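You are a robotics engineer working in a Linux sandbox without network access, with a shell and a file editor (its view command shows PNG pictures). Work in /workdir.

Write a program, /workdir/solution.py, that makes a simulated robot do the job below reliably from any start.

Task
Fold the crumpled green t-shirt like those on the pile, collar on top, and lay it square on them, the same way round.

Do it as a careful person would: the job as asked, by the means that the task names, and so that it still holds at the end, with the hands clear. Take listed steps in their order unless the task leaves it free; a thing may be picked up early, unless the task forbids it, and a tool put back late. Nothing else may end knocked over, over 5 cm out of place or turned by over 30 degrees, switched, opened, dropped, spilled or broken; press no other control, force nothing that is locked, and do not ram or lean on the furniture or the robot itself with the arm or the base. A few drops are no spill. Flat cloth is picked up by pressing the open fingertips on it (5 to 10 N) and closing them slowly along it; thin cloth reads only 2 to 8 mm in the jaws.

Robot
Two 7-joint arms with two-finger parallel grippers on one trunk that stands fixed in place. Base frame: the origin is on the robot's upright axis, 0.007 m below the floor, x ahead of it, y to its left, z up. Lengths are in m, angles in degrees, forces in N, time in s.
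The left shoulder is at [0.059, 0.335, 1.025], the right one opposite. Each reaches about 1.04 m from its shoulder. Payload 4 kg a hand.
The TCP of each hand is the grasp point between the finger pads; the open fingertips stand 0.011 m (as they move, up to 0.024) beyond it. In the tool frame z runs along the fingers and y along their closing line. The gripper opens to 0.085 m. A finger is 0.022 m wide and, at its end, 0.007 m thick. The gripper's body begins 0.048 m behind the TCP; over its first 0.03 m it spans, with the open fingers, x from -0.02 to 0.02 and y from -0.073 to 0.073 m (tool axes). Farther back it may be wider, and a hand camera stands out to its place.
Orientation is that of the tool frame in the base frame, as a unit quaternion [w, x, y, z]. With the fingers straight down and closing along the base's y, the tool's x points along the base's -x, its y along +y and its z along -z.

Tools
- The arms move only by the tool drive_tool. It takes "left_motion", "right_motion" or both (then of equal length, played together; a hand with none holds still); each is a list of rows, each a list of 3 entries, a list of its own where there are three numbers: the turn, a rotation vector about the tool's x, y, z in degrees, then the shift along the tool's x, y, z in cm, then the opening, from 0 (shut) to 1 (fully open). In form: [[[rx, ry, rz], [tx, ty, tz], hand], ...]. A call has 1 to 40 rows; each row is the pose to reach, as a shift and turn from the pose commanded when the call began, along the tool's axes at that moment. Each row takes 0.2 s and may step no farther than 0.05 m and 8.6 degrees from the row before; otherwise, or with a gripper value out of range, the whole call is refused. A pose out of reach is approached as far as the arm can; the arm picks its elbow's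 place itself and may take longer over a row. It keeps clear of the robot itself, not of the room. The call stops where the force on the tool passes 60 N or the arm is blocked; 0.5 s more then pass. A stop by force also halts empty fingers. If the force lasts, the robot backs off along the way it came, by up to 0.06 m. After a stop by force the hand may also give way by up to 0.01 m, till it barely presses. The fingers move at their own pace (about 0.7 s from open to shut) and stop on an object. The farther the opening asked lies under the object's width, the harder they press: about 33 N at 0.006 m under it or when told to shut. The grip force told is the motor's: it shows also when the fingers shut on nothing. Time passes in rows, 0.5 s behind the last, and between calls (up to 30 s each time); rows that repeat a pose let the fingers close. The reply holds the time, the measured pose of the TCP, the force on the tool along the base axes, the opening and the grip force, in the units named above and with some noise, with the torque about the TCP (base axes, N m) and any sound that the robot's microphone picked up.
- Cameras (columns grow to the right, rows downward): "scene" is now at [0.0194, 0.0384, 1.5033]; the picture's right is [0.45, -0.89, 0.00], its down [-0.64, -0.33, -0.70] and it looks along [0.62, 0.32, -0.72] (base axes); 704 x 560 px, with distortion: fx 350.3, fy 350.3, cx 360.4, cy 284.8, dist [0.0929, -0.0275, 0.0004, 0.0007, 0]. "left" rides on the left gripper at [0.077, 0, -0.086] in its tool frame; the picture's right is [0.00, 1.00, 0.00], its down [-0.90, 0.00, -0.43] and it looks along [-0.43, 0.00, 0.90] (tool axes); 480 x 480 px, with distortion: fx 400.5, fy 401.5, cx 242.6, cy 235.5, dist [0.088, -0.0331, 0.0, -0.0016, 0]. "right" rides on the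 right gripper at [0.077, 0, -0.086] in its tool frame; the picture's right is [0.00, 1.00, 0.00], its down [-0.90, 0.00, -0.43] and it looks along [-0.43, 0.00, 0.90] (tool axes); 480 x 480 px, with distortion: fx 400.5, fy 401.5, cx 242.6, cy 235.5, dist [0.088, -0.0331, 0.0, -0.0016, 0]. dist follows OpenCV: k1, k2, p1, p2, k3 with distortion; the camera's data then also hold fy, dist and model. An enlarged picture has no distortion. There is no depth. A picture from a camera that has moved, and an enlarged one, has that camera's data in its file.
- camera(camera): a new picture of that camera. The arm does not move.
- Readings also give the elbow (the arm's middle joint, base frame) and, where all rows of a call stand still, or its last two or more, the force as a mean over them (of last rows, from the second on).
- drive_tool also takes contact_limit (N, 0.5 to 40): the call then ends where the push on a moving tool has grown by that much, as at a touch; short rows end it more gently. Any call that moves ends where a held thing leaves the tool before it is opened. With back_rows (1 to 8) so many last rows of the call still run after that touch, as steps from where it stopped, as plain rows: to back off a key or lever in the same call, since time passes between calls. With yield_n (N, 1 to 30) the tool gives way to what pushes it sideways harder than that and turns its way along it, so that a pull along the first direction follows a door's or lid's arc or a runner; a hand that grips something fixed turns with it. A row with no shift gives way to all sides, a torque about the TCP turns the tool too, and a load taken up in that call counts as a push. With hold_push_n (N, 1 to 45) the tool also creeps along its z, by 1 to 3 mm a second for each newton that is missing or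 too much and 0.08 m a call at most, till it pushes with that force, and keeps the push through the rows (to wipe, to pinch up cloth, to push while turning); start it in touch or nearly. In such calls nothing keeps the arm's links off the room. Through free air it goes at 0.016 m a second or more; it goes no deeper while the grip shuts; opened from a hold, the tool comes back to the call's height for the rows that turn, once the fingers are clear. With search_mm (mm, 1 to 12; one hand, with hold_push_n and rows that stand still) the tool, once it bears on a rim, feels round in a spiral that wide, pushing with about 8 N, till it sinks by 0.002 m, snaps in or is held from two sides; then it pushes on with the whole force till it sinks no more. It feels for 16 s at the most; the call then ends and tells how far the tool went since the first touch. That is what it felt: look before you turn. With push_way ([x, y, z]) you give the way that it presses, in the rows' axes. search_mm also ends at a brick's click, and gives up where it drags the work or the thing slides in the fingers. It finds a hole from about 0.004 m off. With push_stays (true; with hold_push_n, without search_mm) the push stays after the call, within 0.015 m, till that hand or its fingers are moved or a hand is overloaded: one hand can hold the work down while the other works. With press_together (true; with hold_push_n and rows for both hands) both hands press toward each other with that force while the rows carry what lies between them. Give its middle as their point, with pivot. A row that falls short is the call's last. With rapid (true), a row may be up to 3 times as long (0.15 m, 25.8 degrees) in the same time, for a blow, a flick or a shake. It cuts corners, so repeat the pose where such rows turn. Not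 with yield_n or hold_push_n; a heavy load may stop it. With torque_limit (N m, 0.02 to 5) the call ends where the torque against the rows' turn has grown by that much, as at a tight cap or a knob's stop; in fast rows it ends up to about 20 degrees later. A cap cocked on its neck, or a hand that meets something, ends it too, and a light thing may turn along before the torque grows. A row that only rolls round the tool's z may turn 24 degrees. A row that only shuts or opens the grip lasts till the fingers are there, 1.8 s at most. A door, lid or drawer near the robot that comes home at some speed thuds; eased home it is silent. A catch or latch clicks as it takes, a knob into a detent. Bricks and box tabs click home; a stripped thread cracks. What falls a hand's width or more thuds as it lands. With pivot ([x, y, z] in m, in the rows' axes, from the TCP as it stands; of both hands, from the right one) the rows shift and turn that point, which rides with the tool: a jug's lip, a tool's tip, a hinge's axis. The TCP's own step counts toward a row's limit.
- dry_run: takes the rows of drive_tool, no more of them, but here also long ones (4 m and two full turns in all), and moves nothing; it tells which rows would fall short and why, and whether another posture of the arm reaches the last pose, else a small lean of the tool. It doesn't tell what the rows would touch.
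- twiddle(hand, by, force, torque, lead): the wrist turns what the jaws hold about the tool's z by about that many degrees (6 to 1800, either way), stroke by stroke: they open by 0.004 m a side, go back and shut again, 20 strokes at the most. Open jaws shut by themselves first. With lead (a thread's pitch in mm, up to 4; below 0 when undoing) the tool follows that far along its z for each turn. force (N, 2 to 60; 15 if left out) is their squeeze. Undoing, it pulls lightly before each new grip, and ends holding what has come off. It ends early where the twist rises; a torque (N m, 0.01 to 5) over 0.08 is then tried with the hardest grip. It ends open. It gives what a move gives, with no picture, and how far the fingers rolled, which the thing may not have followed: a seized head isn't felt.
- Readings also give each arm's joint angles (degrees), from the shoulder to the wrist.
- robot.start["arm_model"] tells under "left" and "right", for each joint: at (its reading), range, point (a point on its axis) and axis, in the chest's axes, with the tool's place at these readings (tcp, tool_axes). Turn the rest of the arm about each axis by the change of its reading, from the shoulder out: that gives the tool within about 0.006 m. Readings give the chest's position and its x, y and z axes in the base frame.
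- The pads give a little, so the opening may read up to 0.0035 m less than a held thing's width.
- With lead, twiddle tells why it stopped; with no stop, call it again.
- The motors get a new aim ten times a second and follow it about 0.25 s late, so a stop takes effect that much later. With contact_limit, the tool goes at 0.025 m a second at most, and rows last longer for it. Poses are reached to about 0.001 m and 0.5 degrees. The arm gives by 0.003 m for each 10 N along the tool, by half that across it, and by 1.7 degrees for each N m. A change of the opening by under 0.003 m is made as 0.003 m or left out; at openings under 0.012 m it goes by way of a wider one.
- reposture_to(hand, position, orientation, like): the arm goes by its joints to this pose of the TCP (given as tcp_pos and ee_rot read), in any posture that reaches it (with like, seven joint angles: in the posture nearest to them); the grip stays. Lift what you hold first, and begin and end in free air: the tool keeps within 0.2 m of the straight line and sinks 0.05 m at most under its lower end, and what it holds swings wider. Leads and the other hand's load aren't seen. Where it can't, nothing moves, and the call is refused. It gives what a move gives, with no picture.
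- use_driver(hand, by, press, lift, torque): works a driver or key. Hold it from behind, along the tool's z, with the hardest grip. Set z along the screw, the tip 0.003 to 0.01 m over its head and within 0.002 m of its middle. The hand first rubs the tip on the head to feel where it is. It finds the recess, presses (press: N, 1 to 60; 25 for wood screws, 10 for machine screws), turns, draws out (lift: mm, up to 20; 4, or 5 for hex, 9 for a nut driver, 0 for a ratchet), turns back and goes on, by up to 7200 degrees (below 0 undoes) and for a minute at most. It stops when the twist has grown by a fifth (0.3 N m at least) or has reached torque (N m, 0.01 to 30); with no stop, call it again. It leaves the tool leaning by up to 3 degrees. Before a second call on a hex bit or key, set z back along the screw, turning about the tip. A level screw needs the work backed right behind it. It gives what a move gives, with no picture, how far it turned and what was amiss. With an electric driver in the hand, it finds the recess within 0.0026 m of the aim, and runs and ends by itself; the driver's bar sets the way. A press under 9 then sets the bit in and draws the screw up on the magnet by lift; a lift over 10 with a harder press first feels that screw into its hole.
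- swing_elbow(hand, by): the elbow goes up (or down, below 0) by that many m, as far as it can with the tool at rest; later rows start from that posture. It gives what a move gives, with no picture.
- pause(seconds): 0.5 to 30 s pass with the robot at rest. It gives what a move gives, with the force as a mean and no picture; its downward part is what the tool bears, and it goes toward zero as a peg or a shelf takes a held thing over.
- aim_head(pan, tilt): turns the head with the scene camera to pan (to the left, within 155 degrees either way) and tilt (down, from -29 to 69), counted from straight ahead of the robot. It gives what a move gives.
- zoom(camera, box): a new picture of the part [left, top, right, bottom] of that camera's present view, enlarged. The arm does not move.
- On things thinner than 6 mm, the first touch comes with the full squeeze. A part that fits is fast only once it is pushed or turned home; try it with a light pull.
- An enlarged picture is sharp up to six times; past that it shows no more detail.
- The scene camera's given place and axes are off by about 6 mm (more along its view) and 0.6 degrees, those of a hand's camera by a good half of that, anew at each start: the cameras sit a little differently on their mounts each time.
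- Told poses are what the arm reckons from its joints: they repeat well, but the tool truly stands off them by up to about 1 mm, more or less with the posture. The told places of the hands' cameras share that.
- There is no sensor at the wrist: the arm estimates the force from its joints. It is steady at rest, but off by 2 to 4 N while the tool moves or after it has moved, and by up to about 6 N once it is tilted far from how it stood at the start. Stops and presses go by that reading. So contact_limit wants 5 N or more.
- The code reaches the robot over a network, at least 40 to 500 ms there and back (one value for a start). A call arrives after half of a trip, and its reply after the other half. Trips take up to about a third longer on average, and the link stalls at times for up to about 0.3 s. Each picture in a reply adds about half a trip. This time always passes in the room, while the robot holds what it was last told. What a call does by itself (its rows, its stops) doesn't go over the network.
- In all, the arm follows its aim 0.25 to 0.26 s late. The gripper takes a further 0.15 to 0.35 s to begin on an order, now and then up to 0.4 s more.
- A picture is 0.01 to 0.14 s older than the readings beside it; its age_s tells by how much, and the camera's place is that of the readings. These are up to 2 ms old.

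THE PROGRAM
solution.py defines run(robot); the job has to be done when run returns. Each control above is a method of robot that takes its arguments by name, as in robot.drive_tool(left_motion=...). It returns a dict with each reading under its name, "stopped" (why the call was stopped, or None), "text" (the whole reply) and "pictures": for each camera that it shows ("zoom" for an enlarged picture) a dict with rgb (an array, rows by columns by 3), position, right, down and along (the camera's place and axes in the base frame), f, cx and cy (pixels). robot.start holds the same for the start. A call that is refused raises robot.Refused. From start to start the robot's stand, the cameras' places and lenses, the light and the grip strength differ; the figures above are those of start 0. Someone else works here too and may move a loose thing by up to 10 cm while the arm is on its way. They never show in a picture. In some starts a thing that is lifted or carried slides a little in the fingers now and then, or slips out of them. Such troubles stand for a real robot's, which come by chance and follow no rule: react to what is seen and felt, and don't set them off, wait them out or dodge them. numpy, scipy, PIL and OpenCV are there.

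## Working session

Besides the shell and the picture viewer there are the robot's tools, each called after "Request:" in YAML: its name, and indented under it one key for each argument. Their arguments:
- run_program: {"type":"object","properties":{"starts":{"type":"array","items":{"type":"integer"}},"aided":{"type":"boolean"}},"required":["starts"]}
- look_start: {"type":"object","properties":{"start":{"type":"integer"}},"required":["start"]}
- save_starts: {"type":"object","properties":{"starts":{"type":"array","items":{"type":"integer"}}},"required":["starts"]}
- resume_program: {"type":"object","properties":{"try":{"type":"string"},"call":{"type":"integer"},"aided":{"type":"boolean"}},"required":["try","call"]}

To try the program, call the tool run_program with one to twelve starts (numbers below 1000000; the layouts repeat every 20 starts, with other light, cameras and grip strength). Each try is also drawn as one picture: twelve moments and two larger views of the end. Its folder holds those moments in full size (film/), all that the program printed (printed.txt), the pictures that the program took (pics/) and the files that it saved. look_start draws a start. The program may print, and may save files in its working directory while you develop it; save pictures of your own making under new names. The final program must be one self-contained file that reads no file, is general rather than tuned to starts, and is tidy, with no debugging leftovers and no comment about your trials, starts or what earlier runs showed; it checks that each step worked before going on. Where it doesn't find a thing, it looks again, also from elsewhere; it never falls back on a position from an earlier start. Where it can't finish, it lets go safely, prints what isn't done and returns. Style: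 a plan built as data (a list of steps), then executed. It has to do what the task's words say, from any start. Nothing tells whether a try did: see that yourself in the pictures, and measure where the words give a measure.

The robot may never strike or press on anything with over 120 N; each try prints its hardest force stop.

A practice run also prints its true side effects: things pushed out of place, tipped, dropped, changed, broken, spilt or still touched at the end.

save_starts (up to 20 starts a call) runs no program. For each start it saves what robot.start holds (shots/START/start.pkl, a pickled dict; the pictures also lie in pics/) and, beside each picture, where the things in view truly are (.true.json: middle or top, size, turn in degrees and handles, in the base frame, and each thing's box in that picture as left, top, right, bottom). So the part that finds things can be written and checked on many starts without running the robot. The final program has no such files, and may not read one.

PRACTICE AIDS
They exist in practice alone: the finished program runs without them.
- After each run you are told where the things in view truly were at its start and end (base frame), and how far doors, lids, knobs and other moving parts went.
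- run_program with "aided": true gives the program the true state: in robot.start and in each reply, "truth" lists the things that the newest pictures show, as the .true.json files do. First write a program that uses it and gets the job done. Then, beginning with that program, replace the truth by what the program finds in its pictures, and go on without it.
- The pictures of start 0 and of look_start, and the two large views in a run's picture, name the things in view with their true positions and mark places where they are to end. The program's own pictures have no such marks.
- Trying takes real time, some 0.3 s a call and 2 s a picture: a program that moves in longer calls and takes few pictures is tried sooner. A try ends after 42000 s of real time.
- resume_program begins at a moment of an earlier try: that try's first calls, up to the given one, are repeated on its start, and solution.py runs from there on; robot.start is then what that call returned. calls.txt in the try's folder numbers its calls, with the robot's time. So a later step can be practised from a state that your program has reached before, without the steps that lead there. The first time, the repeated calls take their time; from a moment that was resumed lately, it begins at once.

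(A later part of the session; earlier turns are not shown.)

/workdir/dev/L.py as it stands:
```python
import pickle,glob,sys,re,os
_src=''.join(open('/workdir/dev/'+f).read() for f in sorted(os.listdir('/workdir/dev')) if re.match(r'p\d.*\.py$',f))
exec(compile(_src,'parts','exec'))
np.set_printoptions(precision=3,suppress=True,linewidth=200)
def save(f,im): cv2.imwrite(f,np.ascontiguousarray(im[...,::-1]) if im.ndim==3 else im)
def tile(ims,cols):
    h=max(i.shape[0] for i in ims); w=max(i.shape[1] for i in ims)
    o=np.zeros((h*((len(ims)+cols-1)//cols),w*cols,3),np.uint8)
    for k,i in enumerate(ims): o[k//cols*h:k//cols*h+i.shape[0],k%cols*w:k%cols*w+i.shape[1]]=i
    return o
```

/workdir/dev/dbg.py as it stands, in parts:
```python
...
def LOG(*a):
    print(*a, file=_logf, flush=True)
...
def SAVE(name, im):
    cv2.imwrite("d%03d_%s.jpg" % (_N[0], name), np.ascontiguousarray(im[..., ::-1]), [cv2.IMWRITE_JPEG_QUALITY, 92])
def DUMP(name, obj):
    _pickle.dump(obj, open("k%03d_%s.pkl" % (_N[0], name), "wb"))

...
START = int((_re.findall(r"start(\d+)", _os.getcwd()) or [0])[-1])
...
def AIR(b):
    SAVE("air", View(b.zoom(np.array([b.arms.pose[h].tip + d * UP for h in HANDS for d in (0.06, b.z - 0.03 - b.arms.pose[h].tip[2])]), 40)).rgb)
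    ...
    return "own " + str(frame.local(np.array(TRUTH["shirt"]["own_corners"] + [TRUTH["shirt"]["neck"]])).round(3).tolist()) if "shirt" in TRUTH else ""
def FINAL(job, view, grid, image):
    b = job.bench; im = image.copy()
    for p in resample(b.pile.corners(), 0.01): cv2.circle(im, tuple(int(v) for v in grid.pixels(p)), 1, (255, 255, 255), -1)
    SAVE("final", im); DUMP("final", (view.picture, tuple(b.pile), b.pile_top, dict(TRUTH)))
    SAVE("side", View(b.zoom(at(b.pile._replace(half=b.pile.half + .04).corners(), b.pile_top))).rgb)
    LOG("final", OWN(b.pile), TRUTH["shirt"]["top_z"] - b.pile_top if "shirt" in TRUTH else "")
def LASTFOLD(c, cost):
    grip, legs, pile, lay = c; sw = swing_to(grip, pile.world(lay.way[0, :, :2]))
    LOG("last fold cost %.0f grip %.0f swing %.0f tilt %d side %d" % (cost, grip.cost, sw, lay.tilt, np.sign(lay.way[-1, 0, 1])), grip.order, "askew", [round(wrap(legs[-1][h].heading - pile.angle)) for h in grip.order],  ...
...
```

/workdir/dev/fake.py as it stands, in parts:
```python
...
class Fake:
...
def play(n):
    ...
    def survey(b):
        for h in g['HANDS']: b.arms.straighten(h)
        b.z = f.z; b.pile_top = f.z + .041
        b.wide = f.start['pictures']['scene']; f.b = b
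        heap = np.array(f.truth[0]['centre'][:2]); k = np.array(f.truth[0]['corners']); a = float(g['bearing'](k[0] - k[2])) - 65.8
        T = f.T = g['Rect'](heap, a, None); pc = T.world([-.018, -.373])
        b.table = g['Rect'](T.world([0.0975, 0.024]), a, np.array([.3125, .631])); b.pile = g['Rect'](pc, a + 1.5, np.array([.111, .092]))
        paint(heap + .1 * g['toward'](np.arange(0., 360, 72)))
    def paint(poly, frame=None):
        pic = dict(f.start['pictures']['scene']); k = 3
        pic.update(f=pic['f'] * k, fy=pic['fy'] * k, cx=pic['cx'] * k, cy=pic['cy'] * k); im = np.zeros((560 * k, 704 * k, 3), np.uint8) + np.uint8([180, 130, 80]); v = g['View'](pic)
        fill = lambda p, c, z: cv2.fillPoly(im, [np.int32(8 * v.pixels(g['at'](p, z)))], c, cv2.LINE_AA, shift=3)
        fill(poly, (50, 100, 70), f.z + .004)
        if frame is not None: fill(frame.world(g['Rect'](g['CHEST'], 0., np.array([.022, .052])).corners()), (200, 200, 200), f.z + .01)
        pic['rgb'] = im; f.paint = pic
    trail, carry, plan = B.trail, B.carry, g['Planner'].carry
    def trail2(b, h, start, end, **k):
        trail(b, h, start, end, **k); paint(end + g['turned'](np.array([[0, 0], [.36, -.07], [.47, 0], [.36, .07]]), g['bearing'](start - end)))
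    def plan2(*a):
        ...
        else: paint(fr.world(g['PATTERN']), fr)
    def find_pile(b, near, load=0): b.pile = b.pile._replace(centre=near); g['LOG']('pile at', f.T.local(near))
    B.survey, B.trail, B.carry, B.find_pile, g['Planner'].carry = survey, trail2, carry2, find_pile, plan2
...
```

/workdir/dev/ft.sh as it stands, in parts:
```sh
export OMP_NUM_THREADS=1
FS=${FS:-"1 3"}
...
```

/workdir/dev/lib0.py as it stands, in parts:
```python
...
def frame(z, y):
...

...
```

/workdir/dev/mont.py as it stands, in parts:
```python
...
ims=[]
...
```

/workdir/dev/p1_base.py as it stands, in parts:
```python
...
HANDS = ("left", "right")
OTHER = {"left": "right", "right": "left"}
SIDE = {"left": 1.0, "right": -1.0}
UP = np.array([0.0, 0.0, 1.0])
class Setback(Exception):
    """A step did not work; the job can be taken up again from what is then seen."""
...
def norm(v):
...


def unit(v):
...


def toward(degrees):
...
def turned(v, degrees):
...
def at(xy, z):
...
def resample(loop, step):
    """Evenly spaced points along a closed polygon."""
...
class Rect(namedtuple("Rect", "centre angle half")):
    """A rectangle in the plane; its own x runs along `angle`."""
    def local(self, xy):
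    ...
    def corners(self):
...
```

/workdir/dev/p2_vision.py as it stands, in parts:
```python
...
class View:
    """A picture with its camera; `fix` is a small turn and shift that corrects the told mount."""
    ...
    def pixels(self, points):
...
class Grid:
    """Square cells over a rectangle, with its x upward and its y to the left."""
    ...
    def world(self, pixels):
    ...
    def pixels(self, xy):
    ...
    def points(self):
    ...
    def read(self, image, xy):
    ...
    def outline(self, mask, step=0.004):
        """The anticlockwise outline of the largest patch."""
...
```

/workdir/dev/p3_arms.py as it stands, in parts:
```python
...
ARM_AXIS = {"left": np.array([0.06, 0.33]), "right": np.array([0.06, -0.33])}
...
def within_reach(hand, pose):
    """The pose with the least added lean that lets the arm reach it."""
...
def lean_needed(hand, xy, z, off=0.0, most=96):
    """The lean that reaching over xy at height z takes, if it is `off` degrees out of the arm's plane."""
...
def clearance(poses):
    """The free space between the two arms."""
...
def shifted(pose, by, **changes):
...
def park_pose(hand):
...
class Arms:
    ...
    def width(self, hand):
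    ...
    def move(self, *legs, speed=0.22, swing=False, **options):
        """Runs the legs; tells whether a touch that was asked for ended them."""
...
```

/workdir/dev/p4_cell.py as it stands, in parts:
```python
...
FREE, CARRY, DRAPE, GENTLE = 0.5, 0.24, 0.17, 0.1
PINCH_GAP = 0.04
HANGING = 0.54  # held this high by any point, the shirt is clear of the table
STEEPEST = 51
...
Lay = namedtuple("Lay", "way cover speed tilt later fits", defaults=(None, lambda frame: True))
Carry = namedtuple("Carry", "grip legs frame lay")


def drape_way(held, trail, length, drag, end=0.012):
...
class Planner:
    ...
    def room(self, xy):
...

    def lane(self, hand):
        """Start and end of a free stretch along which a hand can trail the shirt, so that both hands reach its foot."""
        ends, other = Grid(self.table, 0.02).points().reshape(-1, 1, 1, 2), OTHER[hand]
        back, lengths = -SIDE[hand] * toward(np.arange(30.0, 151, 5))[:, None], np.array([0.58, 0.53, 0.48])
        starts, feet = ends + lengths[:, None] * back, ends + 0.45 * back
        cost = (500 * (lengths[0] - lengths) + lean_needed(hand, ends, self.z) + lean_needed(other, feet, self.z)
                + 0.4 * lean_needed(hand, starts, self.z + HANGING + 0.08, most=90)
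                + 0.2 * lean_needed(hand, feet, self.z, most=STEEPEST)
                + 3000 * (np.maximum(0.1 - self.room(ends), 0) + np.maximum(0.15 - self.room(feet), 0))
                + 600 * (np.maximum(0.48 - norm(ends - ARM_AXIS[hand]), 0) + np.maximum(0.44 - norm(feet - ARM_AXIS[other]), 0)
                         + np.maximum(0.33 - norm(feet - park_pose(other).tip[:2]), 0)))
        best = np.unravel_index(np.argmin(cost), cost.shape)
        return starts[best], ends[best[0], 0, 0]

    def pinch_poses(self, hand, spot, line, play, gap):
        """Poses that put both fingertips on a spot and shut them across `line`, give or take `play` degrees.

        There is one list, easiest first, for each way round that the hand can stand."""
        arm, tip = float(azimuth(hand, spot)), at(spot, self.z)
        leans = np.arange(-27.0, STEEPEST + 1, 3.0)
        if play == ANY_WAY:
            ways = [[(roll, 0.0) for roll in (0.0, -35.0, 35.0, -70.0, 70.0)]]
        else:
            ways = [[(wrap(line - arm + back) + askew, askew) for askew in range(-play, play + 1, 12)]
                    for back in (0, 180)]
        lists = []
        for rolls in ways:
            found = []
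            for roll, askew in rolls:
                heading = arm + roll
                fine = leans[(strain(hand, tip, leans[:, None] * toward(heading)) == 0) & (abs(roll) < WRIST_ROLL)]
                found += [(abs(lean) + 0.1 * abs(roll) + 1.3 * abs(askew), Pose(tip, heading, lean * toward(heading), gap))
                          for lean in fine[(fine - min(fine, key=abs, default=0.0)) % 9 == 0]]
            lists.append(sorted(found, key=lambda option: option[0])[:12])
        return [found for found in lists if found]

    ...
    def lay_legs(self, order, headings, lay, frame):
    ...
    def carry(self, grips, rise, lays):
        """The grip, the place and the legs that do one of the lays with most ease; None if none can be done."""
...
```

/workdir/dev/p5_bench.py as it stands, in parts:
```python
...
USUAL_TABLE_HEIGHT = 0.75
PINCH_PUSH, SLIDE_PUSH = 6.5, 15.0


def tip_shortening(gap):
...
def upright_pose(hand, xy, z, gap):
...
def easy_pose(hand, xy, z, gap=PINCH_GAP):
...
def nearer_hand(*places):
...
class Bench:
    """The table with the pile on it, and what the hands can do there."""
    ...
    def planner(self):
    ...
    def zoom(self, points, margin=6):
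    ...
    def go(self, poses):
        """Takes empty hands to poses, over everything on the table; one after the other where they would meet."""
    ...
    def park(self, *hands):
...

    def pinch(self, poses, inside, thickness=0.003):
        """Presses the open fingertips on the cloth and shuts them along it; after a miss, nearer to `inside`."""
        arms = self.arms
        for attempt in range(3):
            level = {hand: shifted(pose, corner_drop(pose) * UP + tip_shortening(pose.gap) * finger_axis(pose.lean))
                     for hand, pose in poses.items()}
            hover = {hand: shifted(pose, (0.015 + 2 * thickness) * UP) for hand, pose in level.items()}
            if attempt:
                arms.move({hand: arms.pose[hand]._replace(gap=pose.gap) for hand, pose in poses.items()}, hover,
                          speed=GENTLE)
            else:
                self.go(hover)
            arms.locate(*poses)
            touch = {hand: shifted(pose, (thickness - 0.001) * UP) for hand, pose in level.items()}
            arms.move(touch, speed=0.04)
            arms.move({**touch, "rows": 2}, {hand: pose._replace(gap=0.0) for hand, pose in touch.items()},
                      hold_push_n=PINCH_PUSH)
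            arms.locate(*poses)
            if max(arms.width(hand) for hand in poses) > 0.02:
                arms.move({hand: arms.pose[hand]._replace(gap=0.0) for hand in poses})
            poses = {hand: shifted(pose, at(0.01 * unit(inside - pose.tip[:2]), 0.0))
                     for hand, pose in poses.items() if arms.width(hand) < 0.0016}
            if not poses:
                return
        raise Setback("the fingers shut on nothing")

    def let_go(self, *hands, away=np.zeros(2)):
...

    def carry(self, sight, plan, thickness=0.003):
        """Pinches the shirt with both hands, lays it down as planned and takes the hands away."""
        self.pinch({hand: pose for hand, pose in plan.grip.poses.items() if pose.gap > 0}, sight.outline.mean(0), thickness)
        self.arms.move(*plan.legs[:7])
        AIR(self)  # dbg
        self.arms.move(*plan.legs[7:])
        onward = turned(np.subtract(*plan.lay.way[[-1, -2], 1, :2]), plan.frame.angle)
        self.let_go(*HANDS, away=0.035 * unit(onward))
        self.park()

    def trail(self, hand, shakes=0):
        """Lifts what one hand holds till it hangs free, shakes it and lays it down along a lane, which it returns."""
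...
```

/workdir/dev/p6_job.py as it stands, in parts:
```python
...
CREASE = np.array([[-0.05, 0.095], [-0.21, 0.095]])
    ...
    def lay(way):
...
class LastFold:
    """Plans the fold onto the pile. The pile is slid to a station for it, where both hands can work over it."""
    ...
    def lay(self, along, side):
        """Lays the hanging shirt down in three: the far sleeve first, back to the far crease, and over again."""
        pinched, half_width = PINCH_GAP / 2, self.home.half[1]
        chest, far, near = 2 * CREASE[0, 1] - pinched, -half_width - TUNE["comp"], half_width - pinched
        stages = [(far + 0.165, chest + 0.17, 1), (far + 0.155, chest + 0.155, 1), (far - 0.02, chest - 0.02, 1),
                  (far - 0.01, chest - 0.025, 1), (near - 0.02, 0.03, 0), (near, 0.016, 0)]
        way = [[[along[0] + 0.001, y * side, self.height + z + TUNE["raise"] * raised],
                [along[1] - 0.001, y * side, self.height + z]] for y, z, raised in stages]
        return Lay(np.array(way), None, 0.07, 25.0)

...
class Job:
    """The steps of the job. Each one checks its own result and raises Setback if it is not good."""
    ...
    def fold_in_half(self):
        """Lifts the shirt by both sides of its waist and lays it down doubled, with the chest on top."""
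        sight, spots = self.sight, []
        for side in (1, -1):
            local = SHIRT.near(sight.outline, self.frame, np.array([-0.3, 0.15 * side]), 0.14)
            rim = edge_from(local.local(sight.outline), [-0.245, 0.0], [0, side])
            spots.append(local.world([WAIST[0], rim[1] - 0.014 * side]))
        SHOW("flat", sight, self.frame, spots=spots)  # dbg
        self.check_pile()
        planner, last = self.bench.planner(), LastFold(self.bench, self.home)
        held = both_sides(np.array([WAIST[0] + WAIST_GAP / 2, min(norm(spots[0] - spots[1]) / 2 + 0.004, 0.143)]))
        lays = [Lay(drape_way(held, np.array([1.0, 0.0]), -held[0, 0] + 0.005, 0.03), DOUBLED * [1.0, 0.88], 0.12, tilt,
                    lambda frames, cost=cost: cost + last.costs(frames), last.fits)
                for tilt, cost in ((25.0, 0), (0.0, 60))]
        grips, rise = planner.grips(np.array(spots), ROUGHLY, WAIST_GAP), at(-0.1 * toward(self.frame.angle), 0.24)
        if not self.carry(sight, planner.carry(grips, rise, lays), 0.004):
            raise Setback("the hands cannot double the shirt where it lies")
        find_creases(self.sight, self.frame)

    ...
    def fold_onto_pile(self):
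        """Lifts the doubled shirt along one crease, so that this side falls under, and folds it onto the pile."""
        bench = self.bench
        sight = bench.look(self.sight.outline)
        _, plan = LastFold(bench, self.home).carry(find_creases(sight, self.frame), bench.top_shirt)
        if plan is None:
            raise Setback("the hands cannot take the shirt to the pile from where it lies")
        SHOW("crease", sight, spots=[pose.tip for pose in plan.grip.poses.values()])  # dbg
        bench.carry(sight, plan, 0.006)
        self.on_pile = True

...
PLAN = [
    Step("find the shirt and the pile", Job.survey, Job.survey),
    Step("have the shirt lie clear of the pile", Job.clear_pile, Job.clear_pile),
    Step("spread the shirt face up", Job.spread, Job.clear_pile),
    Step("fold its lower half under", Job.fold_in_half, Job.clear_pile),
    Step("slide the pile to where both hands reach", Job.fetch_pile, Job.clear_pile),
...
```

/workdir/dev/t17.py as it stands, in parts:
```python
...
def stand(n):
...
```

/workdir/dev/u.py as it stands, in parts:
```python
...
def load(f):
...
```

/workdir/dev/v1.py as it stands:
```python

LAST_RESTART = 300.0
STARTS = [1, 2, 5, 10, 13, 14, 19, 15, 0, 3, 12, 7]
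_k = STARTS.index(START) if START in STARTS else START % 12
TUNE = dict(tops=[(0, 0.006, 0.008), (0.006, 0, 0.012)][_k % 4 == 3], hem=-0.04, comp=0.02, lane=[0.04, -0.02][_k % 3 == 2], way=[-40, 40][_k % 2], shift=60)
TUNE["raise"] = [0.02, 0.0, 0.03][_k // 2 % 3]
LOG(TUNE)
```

```bash
cd /workdir/dev; python - <<'E'
import re
def sub(f,a,b,n=1):
    s=open(f).read(); assert s.count(a)>=1,(f,a); open(f,'w').write(s.replace(a,b))
sub('p5_bench.py','''    def pinch(self, poses, inside, thickness=0.003):
        """Presses the open fingertips on the cloth and shuts them along it; after a miss, nearer to `inside`."""
        arms = self.arms
''','''    def pinch(self, poses, inside, thickness=0.003, least=None):
        """Presses the open fingertips on the cloth and shuts them along it.

        A hand that then holds less than its `least` width tries again, nearer to `inside`."""
        arms, least = self.arms, least or dict.fromkeys(HANDS, SOME_CLOTH)
''')
sub('p5_bench.py','''            poses = {hand: shifted(pose, at(0.01 * unit(inside - pose.tip[:2]), 0.0))
                     for hand, pose in poses.items() if arms.width(hand) < 0.0016}
            if not poses:
                return
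        raise Setback("the fingers shut on nothing")''','''            poses = {hand: shifted(pose, at((0.01 if arms.width(hand) < SOME_CLOTH else 0.004) * unit(inside - pose.tip[:2]), 0.0))
                     for hand, pose in poses.items() if arms.width(hand) < least[hand]}
            if not poses:
                return
            LOG("REPINCH", {hand: arms.width(hand) for hand in poses})  # dbg
        raise Setback("the fingers get too little cloth")''')
sub('p5_bench.py','''    def carry(self, sight, plan, thickness=0.003):
        """Pinches the shirt with both hands, lays it down as planned and takes the hands away."""
        self.pinch({hand: pose for hand, pose in plan.grip.poses.items() if pose.gap > 0}, sight.outline.mean(0), thickness)
''','''    def carry(self, sight, plan, thickness=0.003, least=(SOME_CLOTH, SOME_CLOTH)):
        """Pinches the shirt with both hands, lays it down as planned and takes the hands away."""
        self.pinch({hand: pose for hand, pose in plan.grip.poses.items() if pose.gap > 0}, sight.outline.mean(0),
                   thickness, dict(zip(plan.grip.order, least)))
''')
sub('p5_bench.py','''PINCH_PUSH, SLIDE_PUSH = 6.5, 15.0
''','''PINCH_PUSH, SLIDE_PUSH = 6.5, 15.0
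SOME_CLOTH, TWO_LAYERS, FOUR_LAYERS = 0.0016, 0.0024, 0.0046  # the least that a pinch of each reads in the jaws
''')
sub('p6_job.py','''    def carry(self, sight, plan, thickness=0.003):
        """Runs a carry over the table, if there is one, and looks at the result."""
        if plan:
            self.bench.carry(sight, plan, thickness)''','''    def carry(self, sight, plan, *pinch):
        """Runs a carry over the table, if there is one, and looks at the result."""
        if plan:
            self.bench.carry(sight, plan, *pinch)''')
sub('p6_job.py','planner.carry(grips, rise, lays), 0.004):','planner.carry(grips, rise, lays), 0.004, (TWO_LAYERS, TWO_LAYERS)):')
sub('p6_job.py','bench.carry(sight, plan, 0.006)','bench.carry(sight, plan, 0.006, (FOUR_LAYERS, TWO_LAYERS))')
sub('p6_job.py','''        pinched, half_width = PINCH_GAP / 2, self.home.half[1]
        chest, far, near = 2 * CREASE[0, 1] - pinched, -half_width - TUNE["comp"], half_width - pinched
        stages = [(far + 0.165, chest + 0.17, 1), (far + 0.155, chest + 0.155, 1), (far - 0.02, chest - 0.02, 1),
                  (far - 0.01, chest - 0.025, 1), (near - 0.02, 0.03, 0), (near, 0.016, 0)]
        way = [[[along[0] + 0.001, y * side, self.height + z + TUNE["raise"] * raised],
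                [along[1] - 0.001, y * side, self.height + z]] for y, z, raised in stages]
''','''        land, drag, more, sink, lead = TUNE["zig"]
        far, near = land - 0.095 - sink - more, self.home.half[1] - 0.014
        stages = [(land + 0.09 + drag, 0.34, 1), (land + 0.08 + drag, 0.325, 1), (land, 0.245, 1), (far, 0.15 - sink, 1),
                  (far + 0.01, 0.145 - sink, 1), (near - 0.02, 0.03, 0), (near, 0.016, 0)]
        way = [[[along[0] + 0.001, y * side, self.height + z],
                [along[1] - 0.001, (y - lead * led) * side, self.height + z]] for y, z, led in stages]
''')
sub('p4_cell.py','''+ 3000 * (np.maximum(0.1 - self.room(ends), 0) + np.maximum(0.15 - self.room(feet), 0))''',
'''+ 3000 * sum(np.maximum(free - self.room(ends + share * (feet - ends)), 0)
                             for share, free in ((0.0, 0.1), (0.5, 0.11), (1.0, 0.15)))''')
sub('fake.py','''    def trail2(b, h, start, end, **k):
        trail(b, h, start, end, **k); paint(end + g['turned'](np.array([[0, 0], [.36, -.07], [.47, 0], [.36, .07]]), g['bearing'](start - end)))''','''    def trail2(b, h, **k):
        start, end = trail(b, h, **k); paint(end + g['turned'](np.array([[0, 0], [.36, -.07], [.47, 0], [.36, .07]]), g['bearing'](start - end))); return start, end''')
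sub('fake.py',"b.pile = g['Rect'](pc","b.pile = b.top_shirt = g['Rect'](pc")
sub('fake.py',"b.pile = b.pile._replace(centre=near)","b.pile = b.top_shirt = b.pile._replace(centre=near)")
s=open('dbg.py').read()
a=s.index('def FINAL'); b=s.index('def LASTFOLD')
s=s[:a]+'''def TOP():
    t = sorted(TRUTH["pile"], key=lambda x: -x[0][2])[0]; return Rect(np.array(t[0][:2]), t[1], np.array([.1145, .0945]))
def CORNERS(side=1):
    if "shirt" not in TRUTH or "pile" not in TRUTH: return ""
    T = TOP(); c = T.local(np.array(TRUTH["shirt"]["corners"])) * [1, side]
    c = [c[np.argmax(c @ d)] for d in ([1, 1], [-1, 1], [1, -1], [-1, -1])]
    return "nearC %s nearW %s farC %s farW %s neck %s h %d" % (*[np.int32(1000 * p) for p in c], np.int32(1000 * T.local(np.array(TRUTH["shirt"]["neck"])) * [1, side]), 1000 * (TRUTH["shirt"]["top_z"] - max(x[0][2] for x in TRUTH["pile"]) - 0.0105))
def FINAL(job, view, grid, image):
    b = job.bench; im = image.copy()
    for p in resample(b.top_shirt.corners(), 0.01): cv2.circle(im, tuple(int(v) for v in grid.pixels(p)), 1, (255, 255, 255), -1)
    SAVE("final", im); DUMP("final", (view.picture, tuple(b.top_shirt), b.pile_top, dict(TRUTH)))
    SAVE("side", View(b.zoom(at(b.pile._replace(half=b.pile.half + .04).corners(), b.pile_top))).rgb)
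    LOG("final", CORNERS())
'''+s[b:]
open('dbg.py','w').write(s)
open('v1.py','w').write('''
LAST_RESTART = 250.0
STARTS = [1, 2, 5, 16, 27, 14, 19, 15, 0, 3, 12, 7]
_k = STARTS.index(START) if START in STARTS else START % 12
TUNE = dict(tops=(0, 0.006, 0.008), hem=-0.04, way=0, shift=60, zig=(-0.037, 0, 0.04, 0, 0))
LOG(TUNE)
''')
open('e9.py','w').write('''
ZIGS = [(-0.037, 0, 0, 0, 0), (-0.037, 0, 0.03, 0, 0), (-0.037, 0, 0.055, 0, 0), (-0.06, 0, 0, 0, 0), (-0.01, 0.0, 0.075, 0, 0),
        (-0.037, 0, 0.03, 0.04, 0), (-0.05, 0.04, 0.02, 0, 0.02)]
_carry = Bench.carry
def _carry2(b, sight, plan, thickness=0.003, least=(SOME_CLOTH,) * 2):
    if plan.lay.cover is not None or getattr(b, "tried", 0): return _carry(b, sight, plan, thickness, least)
    arms, order = b.arms, plan.grip.order
    b.pinch(plan.grip.poses, sight.outline.mean(0), thickness, dict(zip(order, least)))
    b.tried = 1
    arms.move(*plan.legs[:6])
    side = np.sign(plan.lay.way[-1, 0, 1]); along = plan.lay.way[-1, :, 0] - [0.001, -0.001]; last = LastFold(b, plan.frame); usual = TUNE["zig"]
    headings = [plan.legs[-1][h].heading for h in order]; up = []
    for zig in ZIGS[_k % 7:] + ZIGS[:_k % 7] + [usual]:
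        TUNE["zig"] = zig; lay = last.lay(along, side); TUNE["zig"] = usual
        legs = b.planner().lay_legs(order, headings, lay, plan.frame)
        if not legs: LOG("zig", zig, "impossible"); continue
        try:
            arms.move(*up, legs[0], {**legs[0], "rows": 3})
            if not up or zig is usual: AIR(b)
            arms.move(*legs[1:])
        except Setback as e: LOG("zig", zig, e); continue
        pic = b.zoom(at(b.pile._replace(half=b.pile.half + .06).corners(), b.pile_top))
        SAVE("zig", View(pic).rgb); DUMP("zig", (pic, b.fix, tuple(plan.frame), b.pile_top, dict(TRUTH), side, zig, {h: tuple(p) for h, p in arms.pose.items()}))
        LOG("zig", zig, CORNERS(side), "w", [arms.width(h) for h in order])
        way = lay.way[[2, 2, 2]].copy(); way[:, :, 1] = 0.02 * side; way[:, :, 2] = last.height + 0.2
        up = (b.planner().lay_legs(order, headings, lay._replace(way=way, speed=0.15, tilt=0.0), plan.frame) or [legs[2]])[:1]
    onward = turned(np.subtract(*plan.lay.way[[-1, -2], 1, :2]), plan.frame.angle)
    b.let_go(*HANDS, away=0.035 * unit(onward)); b.park(); b.side = side
Bench.carry = _carry2
_inspect = Job.inspect
def _inspect2(job):
    b = job.bench; arms = b.arms
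    try: _inspect(job)
    except Setback as e: LOG("would be SETBACK", e)
    LOG("before pat", CORNERS(b.side))
    for k, spots in enumerate([[(-0.085, -0.065), (-0.02, -0.065), (0.05, -0.065)], [(-0.085, 0.06), (0.05, 0.06)]]):
        spots = b.top_shirt.world(np.array(spots) * [1, b.side]); hand = nearer_hand(*spots)
        for xy in spots:
            p = easy_pose(hand, xy, b.pile_top + 0.06, gap=0.0)
            if norm(arms.pose[hand].tip - p.tip) > 0.17: b.go({hand: p})
            arms.move({hand: p}, {hand: shifted(p, -0.02 * UP), "speed": GENTLE})
            arms.move({hand: shifted(p, -0.05 * UP)}, speed=0.025, contact_limit=6); LOG("pat down to %.3f" % (arms.pose[hand].tip[2] - b.pile_top))
            arms.move({hand: p}, speed=GENTLE)
        b.park()
        SAVE("pat", View(b.zoom(at(b.pile._replace(half=b.pile.half + .04).corners(), b.pile_top))).rgb)
        LOG("after pat", CORNERS(b.side))
PLAN[6] = PLAN[6]._replace(action=_inspect2)
''')
E
sh b.sh v1.py e9.py; time FS="0 3" sh ft.sh 1 2 5 16 27 14 19 15 0 3 12 7; grep -h "impossible\|zig.*arms" /tmp/fake*_start*/log.txt | sort | uniq -c; grep -l Traceback /tmp/fake*/log.txt
```

```text
Stopped, since the arms would be in each other's way. Not do 
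1: #0 c44 sk0 g0 T0 t0 @2 | <top #0 c57 sk0 g3 T40 t0 @2 | #0 c150 sk-32 g15 T25 t2 @-30 | @2 | LF c109 g34 sw31 T25 s-1 0.026] push 0 lean short 0.401 
2: #0 c35 sk0 g0 T0 t0 @2 | <top #0 c39 sk0 g0 T40 t0 @2 | #0 c145 sk-32 g15 T25 t2 @-30 | @2 | LF c107 g38 sw32 T25 s-1 0.076] push 0 lean short 0.451 
5: #0 c46 sk0 g0 T0 t0 @-0 | <top #0 c55 sk0 g3 T40 t0 @-0 | #0 c147 sk-32 g15 T25 t2 @-32 | @2 | LF c108 g34 sw34 T25 s-1 -0.074] push 0 lean short 0.302 
16: #0 c123 sk8 g0 T0 t0 @-32 | <top #0 c147 sk-16 g27 T40 t0 @-56 | #0 c213 sk40 g35 T25 t3 @-0 | @2 | LF c96 g34 sw2 T25 s1 -0.224] push 0 lean short 0.152 push 0 lean short 0.057 
27: SB 
14: #0 c44 sk0 g0 T0 t0 @-0 | <top #0 c57 sk0 g6 T40 t0 @-0 | #0 c136 sk0 g15 T25 t4 @-0 | @2 | LF c107 g45 sw2 T25 s1 -0.224] push 0 lean short 0.152 
19: #0 c89 sk8 g0 T0 t0 @4 | <top #0 c172 sk8 g21 T40 t0 @4 | #0 c235 sk-16 g74 T25 t4 @-20 | @2 | LF c131 g62 sw22 T25 s-1 -0.174] push 0 lean short 0.203 push 0 lean short 0.121 push 0 lean short 0.051 
15: #0 c147 sk0 g0 T0 t0 @-4 | <top #0 c318 sk0 g42 T0 t0 @-4 | #1 c380 sk0 g159 T25 t3 @-4 | @2 | LF c165 g72 sw6 T25 s-1 -0.174] push 0 lean short 0.203 push 0 lean short 0.133 push 0 lean short 0.063 
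0: #0 c107 sk0 g0 T0 t0 @-48 | <top #0 c118 sk-24 g18 T40 t0 @-72 | #0 c213 sk48 g22 T25 t3 @0 | @2 | LF c93 g34 sw1 T25 s1 -0.224] push 0 lean short 0.152 push 0 lean short 0.034 
3: #0 c115 sk-8 g0 T0 t0 @-59 | <top #0 c122 sk-24 g12 T40 t0 @-75 | #0 c229 sk40 g27 T25 t2 @-11 | @2 | LF c107 g34 sw12 T25 s1 -0.323] push 0 lean short 0.051 
12: #0 c125 sk-8 g0 T0 t0 @-59 | <top #0 c133 sk-16 g15 T40 t0 @-67 | #0 c242 sk48 g34 T25 t2 @-3 | @2 | LF c97 g32 sw4 T25 s1 -0.273] push 0 lean short 0.101 
7: #0 c107 sk8 g0 T0 t0 @-32 | <top #0 c134 sk-16 g24 T40 t0 @-56 | #0 c208 sk40 g32 T25 t3 @-0 | @2 | LF c101 g35 sw1 T25 s1 -0.124] push 0 lean short 0.253 push 0 lean short 0.147 push 0 lean short 0.077 
Stopped, since the arms would be in each other's way. Not do 
1: #0 c44 sk0 g0 T0 t0 @2 | <top #51 c331 sk-80 g3 T0 t1 @102 | #2 c242 sk-40 g82 T25 t2 @142 | @2 | LF c132 g54 sw-141 T25 s1 0.026] push 0 lean short 0.401 
2: #0 c35 sk0 g0 T0 t0 @2 | <top #47 c305 sk-80 g3 T0 t1 @102 | #1 c236 sk-32 g86 T25 t2 @150 | @2 | LF c129 g54 sw-148 T25 s1 0.076] push 0 lean short 0.451 
5: #0 c46 sk0 g0 T0 t0 @-0 | <top #57 c329 sk-80 g3 T0 t1 @100 | #5 c242 sk-40 g79 T25 t3 @140 | @2 | LF c128 g54 sw-138 T25 s1 -0.024] push 0 lean short 0.353 
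16: #0 c123 sk8 g0 T0 t0 @-32 | <top t0 <side t1 #0 c122 sk8 g0 T0 t0 @-32 | <top #0 c126 sk-16 g9 T40 t0 @-56 | #0 c213 sk40 g35 T25 t3 @-0 | @2 | LF c96 g34 sw2 T25 s1 -0.224] push 0 lean short 0.152 push 0 lean short 0.057 
27: SB 
14: #0 c44 sk0 g0 T0 t0 @-0 | <top #57 c328 sk-80 g3 T0 t1 @100 | #5 c229 sk0 g102 T25 t5 @-0 | @2 | LF c107 g45 sw2 T25 s1 -0.224] push 0 lean short 0.152 
19: #0 c89 sk8 g0 T0 t0 @4 | <top t1 <side #0 c220 sk0 g36 T0 t0 @69 | #0 c257 sk-16 g92 T25 t4 @-20 | @2 | LF c131 g62 sw22 T25 s-1 -0.174] push 0 lean short 0.203 push 0 lean short 0.121 push 0 lean short 0.051 
15: #0 c147 sk0 g0 T0 t0 @-4 | <top t1 <side t0 #0 c145 sk0 g0 T0 t0 @-4 | <top #0 c318 sk0 g42 T0 t0 @-4 | #1 c380 sk0 g159 T25 t3 @-4 | @2 | LF c165 g72 sw6 T25 s-1 -0.174] push 0 lean short 0.203 push 0 lean short 0.133 push 0 lean short 0.063 
0: #0 c107 sk0 g0 T0 t0 @-48 | <top t0 <side t1 #0 c105 sk0 g0 T0 t0 @-48 | <top #0 c106 sk-24 g9 T40 t0 @-72 | #0 c213 sk48 g22 T25 t3 @0 | @2 | LF c93 g34 sw1 T25 s1 -0.224] push 0 lean short 0.152 push 0 lean short 0.034 
3: #0 c115 sk-8 g0 T0 t0 @-59 | <top t1 <side #0 c360 sk-48 g15 T0 t0 @-25 | #0 c321 sk40 g121 T25 t3 @-11 | @2 | LF c107 g34 sw12 T25 s1 -0.323] push 0 lean short 0.051 
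12: #0 c125 sk-8 g0 T0 t0 @-59 | <top t1 <side #0 c398 sk-48 g18 T0 t0 @-26 | #0 c327 sk48 g122 T25 t2 @-3 | @2 | LF c97 g32 sw4 T25 s1 -0.273] push 0 lean short 0.101 
7: #0 c107 sk8 g0 T0 t0 @-32 | <top t0 <side t1 #0 c106 sk8 g0 T0 t0 @-32 | <top #0 c113 sk-16 g6 T40 t0 @-56 | #0 c208 sk40 g32 T25 t3 @-0 | @2 | LF c101 g35 sw1 T25 s1 -0.124] push 0 lean short 0.253 push 0 lean short 0.147 push 0 lean short 0.077 
      2 zig (-0.01, 0.0, 0.075, 0, 0) impossible
     11 zig (-0.037, 0, 0.03, 0.04, 0) impossible
      4 zig (-0.037, 0, 0.055, 0, 0) impossible
/tmp/fake1_start13/log.txt
/tmp/fake_start12/log.txt
/tmp/fake_start15/log.txt
real	1m39.040s
user	2m59.039s
sys	0m2.405s
```

```bash
cd /workdir/dev; grep -v "^#\|err mm" /tmp/fake0_start27/log.txt | sed -E 's/ F \[.*//' | cut -c1-120 | head -40; cat t17.py t18.py; python - <<'E'
import json
for n in (27,7,0):
    t=json.load(open(f'/workdir/shots/{n}/pics/000_scene.true.json'))['things']
    print(n,[(x['name'],x.get('centre'),x.get('yaw')) for x in t])
E
```

```text
{'tops': (0, 0.006, 0.008), 'hem': -0.04, 'way': 0, 'shift': 60, 'zig': (-0.037, 0, 0.04, 0, 0)}
STEP find the shirt and the pile 0.0
      l [0.248 0.683 1.03 ] hd 62 ln 0 w 0.0851
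      r [ 0.248 -0.683  1.03 ] hd -62 ln 0 w 0.0851
STEP have the shirt lie clear of the pile 0.0
pile at [-0.018 -0.373]
pile at [-0.018 -0.373]
STEP spread the shirt face up 0.0
match 0.24 up 0 cover 0.17
      r [0.543 0.442 0.765] hd 58 ln 35 w 0.0400
      r [0.543 0.442 0.746] hd 58 ln 35 w 0.0400
      r [0.543 0.442 0.746] hd 58 ln 35 w 0.0080
SETBACK the arms would be in each other's way
      l [0.248 0.683 1.061] hd 62 ln 0 w 0.0250
      r [0.543 0.442 0.777] hd 58 ln 35 w 0.0250
      l [0.248 0.683 1.03 ] hd 62 ln 0 w 0.0500
      r [ 0.248 -0.683  1.03 ] hd -62 ln 0 w 0.0500
from L import *
import json
def stand(n):
    tr=json.load(open(f'/workdir/shots/{n}/pics/000_scene.true.json'))['things'][0]; k=np.array(tr['corners']); a=float(bearing(k[0]-k[2]))-65.8; T=Rect(np.array(tr['centre'][:2]),a,None)
    return T,Planner(Rect(T.world([.0975,.024]),a,np.array([.3125,.631])),tr['neck'][2]-.003,Rect(T.world([-.018,-.373]),a+1.5,np.array([.111,.092])))
if __name__=='__main__':
  for n in sys.argv[1:]:
    T,P=stand(n); l=P.lane(.54); print(n,*[(h[0],T.local(l[h]).round(2).tolist(),int(lean_needed(h,l[h],P.z)),int(lean_needed(h,l[OTHER[h]],P.z+.6))) for h in HANDS])
from t17 import *
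for n in sys.argv[1:]:
    T,P=stand(n); o=[]
    for h in HANDS:
        a,b=P.lane(h); o.append((h[0],T.local(a).round(2).tolist(),T.local(b).round(2).tolist(),round(float(norm(a-b)),2),int(lean_needed(h,b,P.z)),int(lean_needed(h,a,P.z+.62))))
    print(n,*o)
27 [('green t-shirt', [0.611, 0.391, 0.769], None)]
7 [('green t-shirt', [0.804, 0.162, 0.762], None)]
0 [('green t-shirt', [0.694, 0.309, 0.777], None)]
```

```bash
cd /workdir/dev; python t18.py 27 7 47 0 16 15 1 19; python - <<'E'
from t17 import *
for n in (27,47,7,0,16,36):
    T,P=stand(n); print(n,T)
    print(json.load(open(f'/workdir/shots/{n}/pics/000_scene.true.json'))['things'][0]['corners'])
E
python mont.py /tmp/b.jpg 3 400 ../shots/{27,47,36}/pics/000_scene.png
```

```text
27 ('l', [-0.15, -0.21], [0.23, 0.24], 0.58, 0, 39) ('r', [-0.1, 0.36], [0.09, -0.18], 0.58, 54, 90)
7 ('l', [-0.15, 0.09], [0.23, 0.54], 0.58, 0, 39) ('r', [-0.04, 0.49], [-0.09, -0.08], 0.58, 18, 81)
47 ('l', [-0.06, -0.02], [-0.01, 0.56], 0.58, 0, 75) ('r', [-0.1, 0.44], [0.05, -0.13], 0.58, 0, 48)
0 ('l', [-0.16, 0.08], [0.27, 0.48], 0.58, 0, 30) ('r', [-0.01, 0.39], [-0.09, -0.18], 0.58, 24, 90)
16 ('l', [-0.15, 0.03], [0.23, 0.48], 0.58, 0, 36) ('r', [-0.04, 0.41], [-0.09, -0.17], 0.58, 21, 90)
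15 ('l', [-0.06, -0.12], [-0.07, 0.45], 0.58, 0, 69) ('r', [-0.1, 0.38], [0.11, -0.17], 0.58, 42, 90)
1 ('l', [-0.05, -0.02], [0.03, 0.56], 0.58, 0, 75) ('r', [-0.1, 0.45], [0.07, -0.1], 0.58, 0, 51)
19 ('l', [-0.08, -0.18], [0.01, 0.39], 0.58, 0, 63) ('r', [-0.08, 0.4], [0.03, -0.17], 0.58, 12, 90)
27 Rect(centre=array([0.611, 0.391]), angle=40.357339864587914, half=None)
[[0.554, 0.506, 0.758], [0.512, 0.347, 0.741], [0.616, 0.292, 0.775], [0.711, 0.398, 0.789]]
47 Rect(centre=array([ 0.692, -0.355]), angle=-4.779707697928771, half=None)
[[0.733, -0.233, 0.749], [0.59, -0.315, 0.732], [0.625, -0.428, 0.765], [0.767, -0.42, 0.78]]
7 Rect(centre=array([0.804, 0.162]), angle=40.28608507062074, half=None)
[[0.747, 0.277, 0.751], [0.705, 0.118, 0.734], [0.809, 0.062, 0.767], [0.904, 0.169, 0.782]]
0 Rect(centre=array([0.694, 0.309]), angle=47.66789889234366, half=None)
[[0.622, 0.416, 0.766], [0.601, 0.253, 0.749], [0.711, 0.211, 0.782], [0.792, 0.329, 0.797]]
16 Rect(centre=array([0.744, 0.254]), angle=40.35733986458793, half=None)
[[0.687, 0.369, 0.762], [0.645, 0.21, 0.745], [0.749, 0.155, 0.779], [0.844, 0.261, 0.793]]
36 Rect(centre=array([ 0.706, -0.347]), angle=-4.655661219716514, half=None)
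[[0.747, -0.224, 0.75], [0.605, -0.307, 0.734], [0.639, -0.42, 0.767], [0.781, -0.412, 0.782]]
(1506, 400)
```

View /tmp/b.jpg

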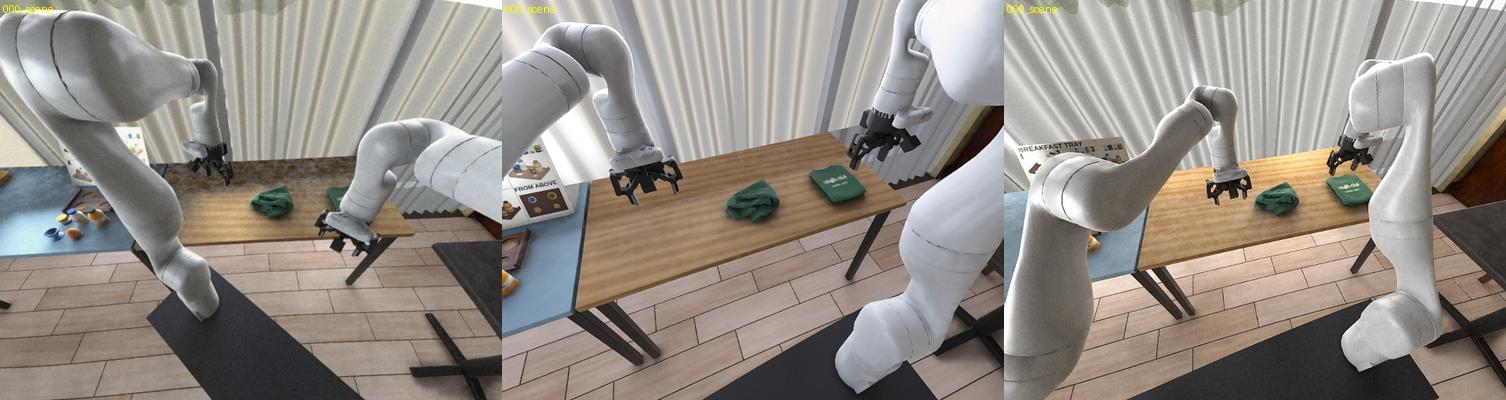

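```bash
cd /workdir/dev; cat > ed.py <<'E'
def sub(f,a,b):
    s=open(f).read(); assert s.count(a)==1,(f,s.count(a),a); open(f,'w').write(s.replace(a,b))
def between(f,a,b,new):
    s=open(f).read(); i=s.index(a); j=s.index(b,i); open(f,'w').write(s[:i]+new+s[j:])
E
python - <<'E'
from ed import *
between('p4_cell.py','    def lane(self, hand):','    def pinch_poses','''    def lane(self, hand):
        """The best free stretch along which a hand can trail the shirt, so that both hands reach its foot."""
        ends, other = Grid(self.table, 0.02).points().reshape(-1, 1, 1, 2), OTHER[hand]
        back, lengths = -SIDE[hand] * toward(np.arange(30.0, 151, 5))[:, None], np.array([0.58, 0.53, 0.48])
        starts, feet, parked = ends + lengths[:, None] * back, ends + 0.45 * back, park_pose(other).tip[:2]
        cost = (500 * (lengths[0] - lengths) + lean_needed(hand, ends, self.z) + lean_needed(other, feet, self.z)
                + 0.4 * lean_needed(hand, starts, self.z + HANGING + 0.08, most=90)
                + 0.2 * lean_needed(hand, feet, self.z, most=STEEPEST))
        for weight, wanted, space in ((3000, 0.1, self.room(ends)), (3000, 0.11, self.room((ends + feet) / 2)),
                                      (3000, 0.15, self.room(feet)), (3000, 0.24, norm(starts - parked)),
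                                      (600, 0.33, norm(feet - parked)), (600, 0.48, norm(ends - ARM_AXIS[hand])),
                                      (600, 0.44, norm(feet - ARM_AXIS[other]))):
            cost = cost + weight * np.maximum(wanted - space, 0)
        best = np.unravel_index(np.argmin(cost), cost.shape)
        return Lane(cost[best], starts[best], ends[best[0], 0, 0])

''')
sub('p4_cell.py','''Carry = namedtuple("Carry", "grip legs frame lay")
''','''Carry = namedtuple("Carry", "grip legs frame lay")
Lane = namedtuple("Lane", "cost start end")
''')
open('t18.py','w').write('''from t17 import *
for n in sys.argv[1:]:
    T,P=stand(n); o=[]
    for h in HANDS:
        c,a,b=P.lane(h); cl=clearance({h:within_reach(h,upright_pose(h,a,P.z+.54,0)),OTHER[h]:park_pose(OTHER[h])})
        o.append((h[0],int(c),T.local(a).round(2).tolist(),T.local(b).round(2).tolist(),round(float(norm(a-b)),2),int(lean_needed(h,b,P.z)),int(lean_needed(h,a,P.z+.62)),round(cl,2)))
    print(n,*o)
''')
E
python t18.py 27 7 107 0 3 4 6 8 9 12 17 18 16 15 1 19 14 108
```

```text
27 ('l', 36, [-0.15, -0.21], [0.23, 0.24], 0.58, 0, 39, 0.52) ('r', 239, [-0.02, 0.17], [-0.17, -0.39], 0.58, 6, 87, 0.17)
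7 ('l', 36, [-0.15, 0.09], [0.23, 0.54], 0.58, 0, 39, 0.52) ('r', 56, [-0.04, 0.49], [-0.09, -0.08], 0.58, 18, 81, 0.15)
107 ('l', 36, [-0.15, 0.09], [0.23, 0.54], 0.58, 0, 39, 0.52) ('r', 56, [-0.04, 0.49], [-0.09, -0.08], 0.58, 18, 81, 0.15)
0 ('l', 36, [-0.16, 0.08], [0.27, 0.48], 0.58, 0, 30, 0.53) ('r', 95, [0.01, 0.33], [-0.11, -0.18], 0.53, 21, 90, 0.14)
3 ('l', 40, [-0.15, -0.0], [0.23, 0.44], 0.58, 0, 33, 0.53) ('r', 162, [-0.02, 0.29], [-0.11, -0.19], 0.48, 24, 84, 0.13)
4 ('l', 37, [-0.16, 0.05], [0.27, 0.44], 0.58, 0, 27, 0.53) ('r', 134, [-0.0, 0.28], [-0.11, -0.18], 0.48, 24, 84, 0.16)
6 ('l', 36, [-0.15, 0.07], [0.25, 0.5], 0.58, 0, 30, 0.53) ('r', 96, [0.01, 0.33], [-0.11, -0.18], 0.53, 21, 90, 0.14)
8 ('l', 34, [-0.17, 0.07], [0.31, 0.4], 0.58, 0, 27, 0.53) ('r', 141, [0.02, 0.28], [-0.11, -0.18], 0.48, 21, 90, 0.15)
9 ('l', 36, [-0.14, 0.01], [0.23, 0.45], 0.58, 0, 30, 0.53) ('r', 140, [0.01, 0.28], [-0.11, -0.18], 0.48, 21, 87, 0.15)
12 ('l', 40, [-0.16, 0.07], [0.29, 0.43], 0.58, 0, 27, 0.53) ('r', 162, [-0.02, 0.29], [-0.11, -0.18], 0.48, 27, 87, 0.13)
17 ('l', 39, [-0.16, 0.05], [0.29, 0.42], 0.58, 0, 30, 0.53) ('r', 144, [0.02, 0.28], [-0.11, -0.18], 0.48, 24, 90, 0.15)
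18 ('l', 39, [-0.13, 0.05], [0.15, 0.55], 0.58, 0, 30, 0.53) ('r', 134, [0.0, 0.28], [-0.11, -0.18], 0.48, 24, 90, 0.16)
16 ('l', 38, [-0.15, 0.03], [0.23, 0.48], 0.58, 0, 36, 0.53) ('r', 64, [-0.04, 0.41], [-0.09, -0.17], 0.58, 21, 90, 0.14)
15 ('l', 45, [-0.06, -0.12], [-0.07, 0.45], 0.58, 0, 69, 0.47) ('r', 89, [-0.1, 0.38], [0.11, -0.17], 0.58, 42, 90, 0.34)
1 ('l', 33, [-0.05, -0.02], [0.03, 0.56], 0.58, 0, 75, 0.32) ('r', 20, [-0.1, 0.45], [0.07, -0.1], 0.58, 0, 51, 0.42)
19 ('l', 26, [-0.08, -0.18], [0.01, 0.39], 0.58, 0, 63, 0.43) ('r', 54, [-0.08, 0.4], [0.03, -0.17], 0.58, 12, 90, 0.29)
14 ('l', 20, [-0.08, -0.02], [0.03, 0.56], 0.58, 0, 51, 0.45) ('r', 31, [-0.1, 0.4], [0.05, -0.17], 0.58, 0, 72, 0.31)
108 ('l', 21, [-0.1, -0.01], [0.11, 0.53], 0.58, 0, 54, 0.41) ('r', 25, [-0.08, 0.41], [0.01, -0.17], 0.58, 0, 63, 0.33)
```

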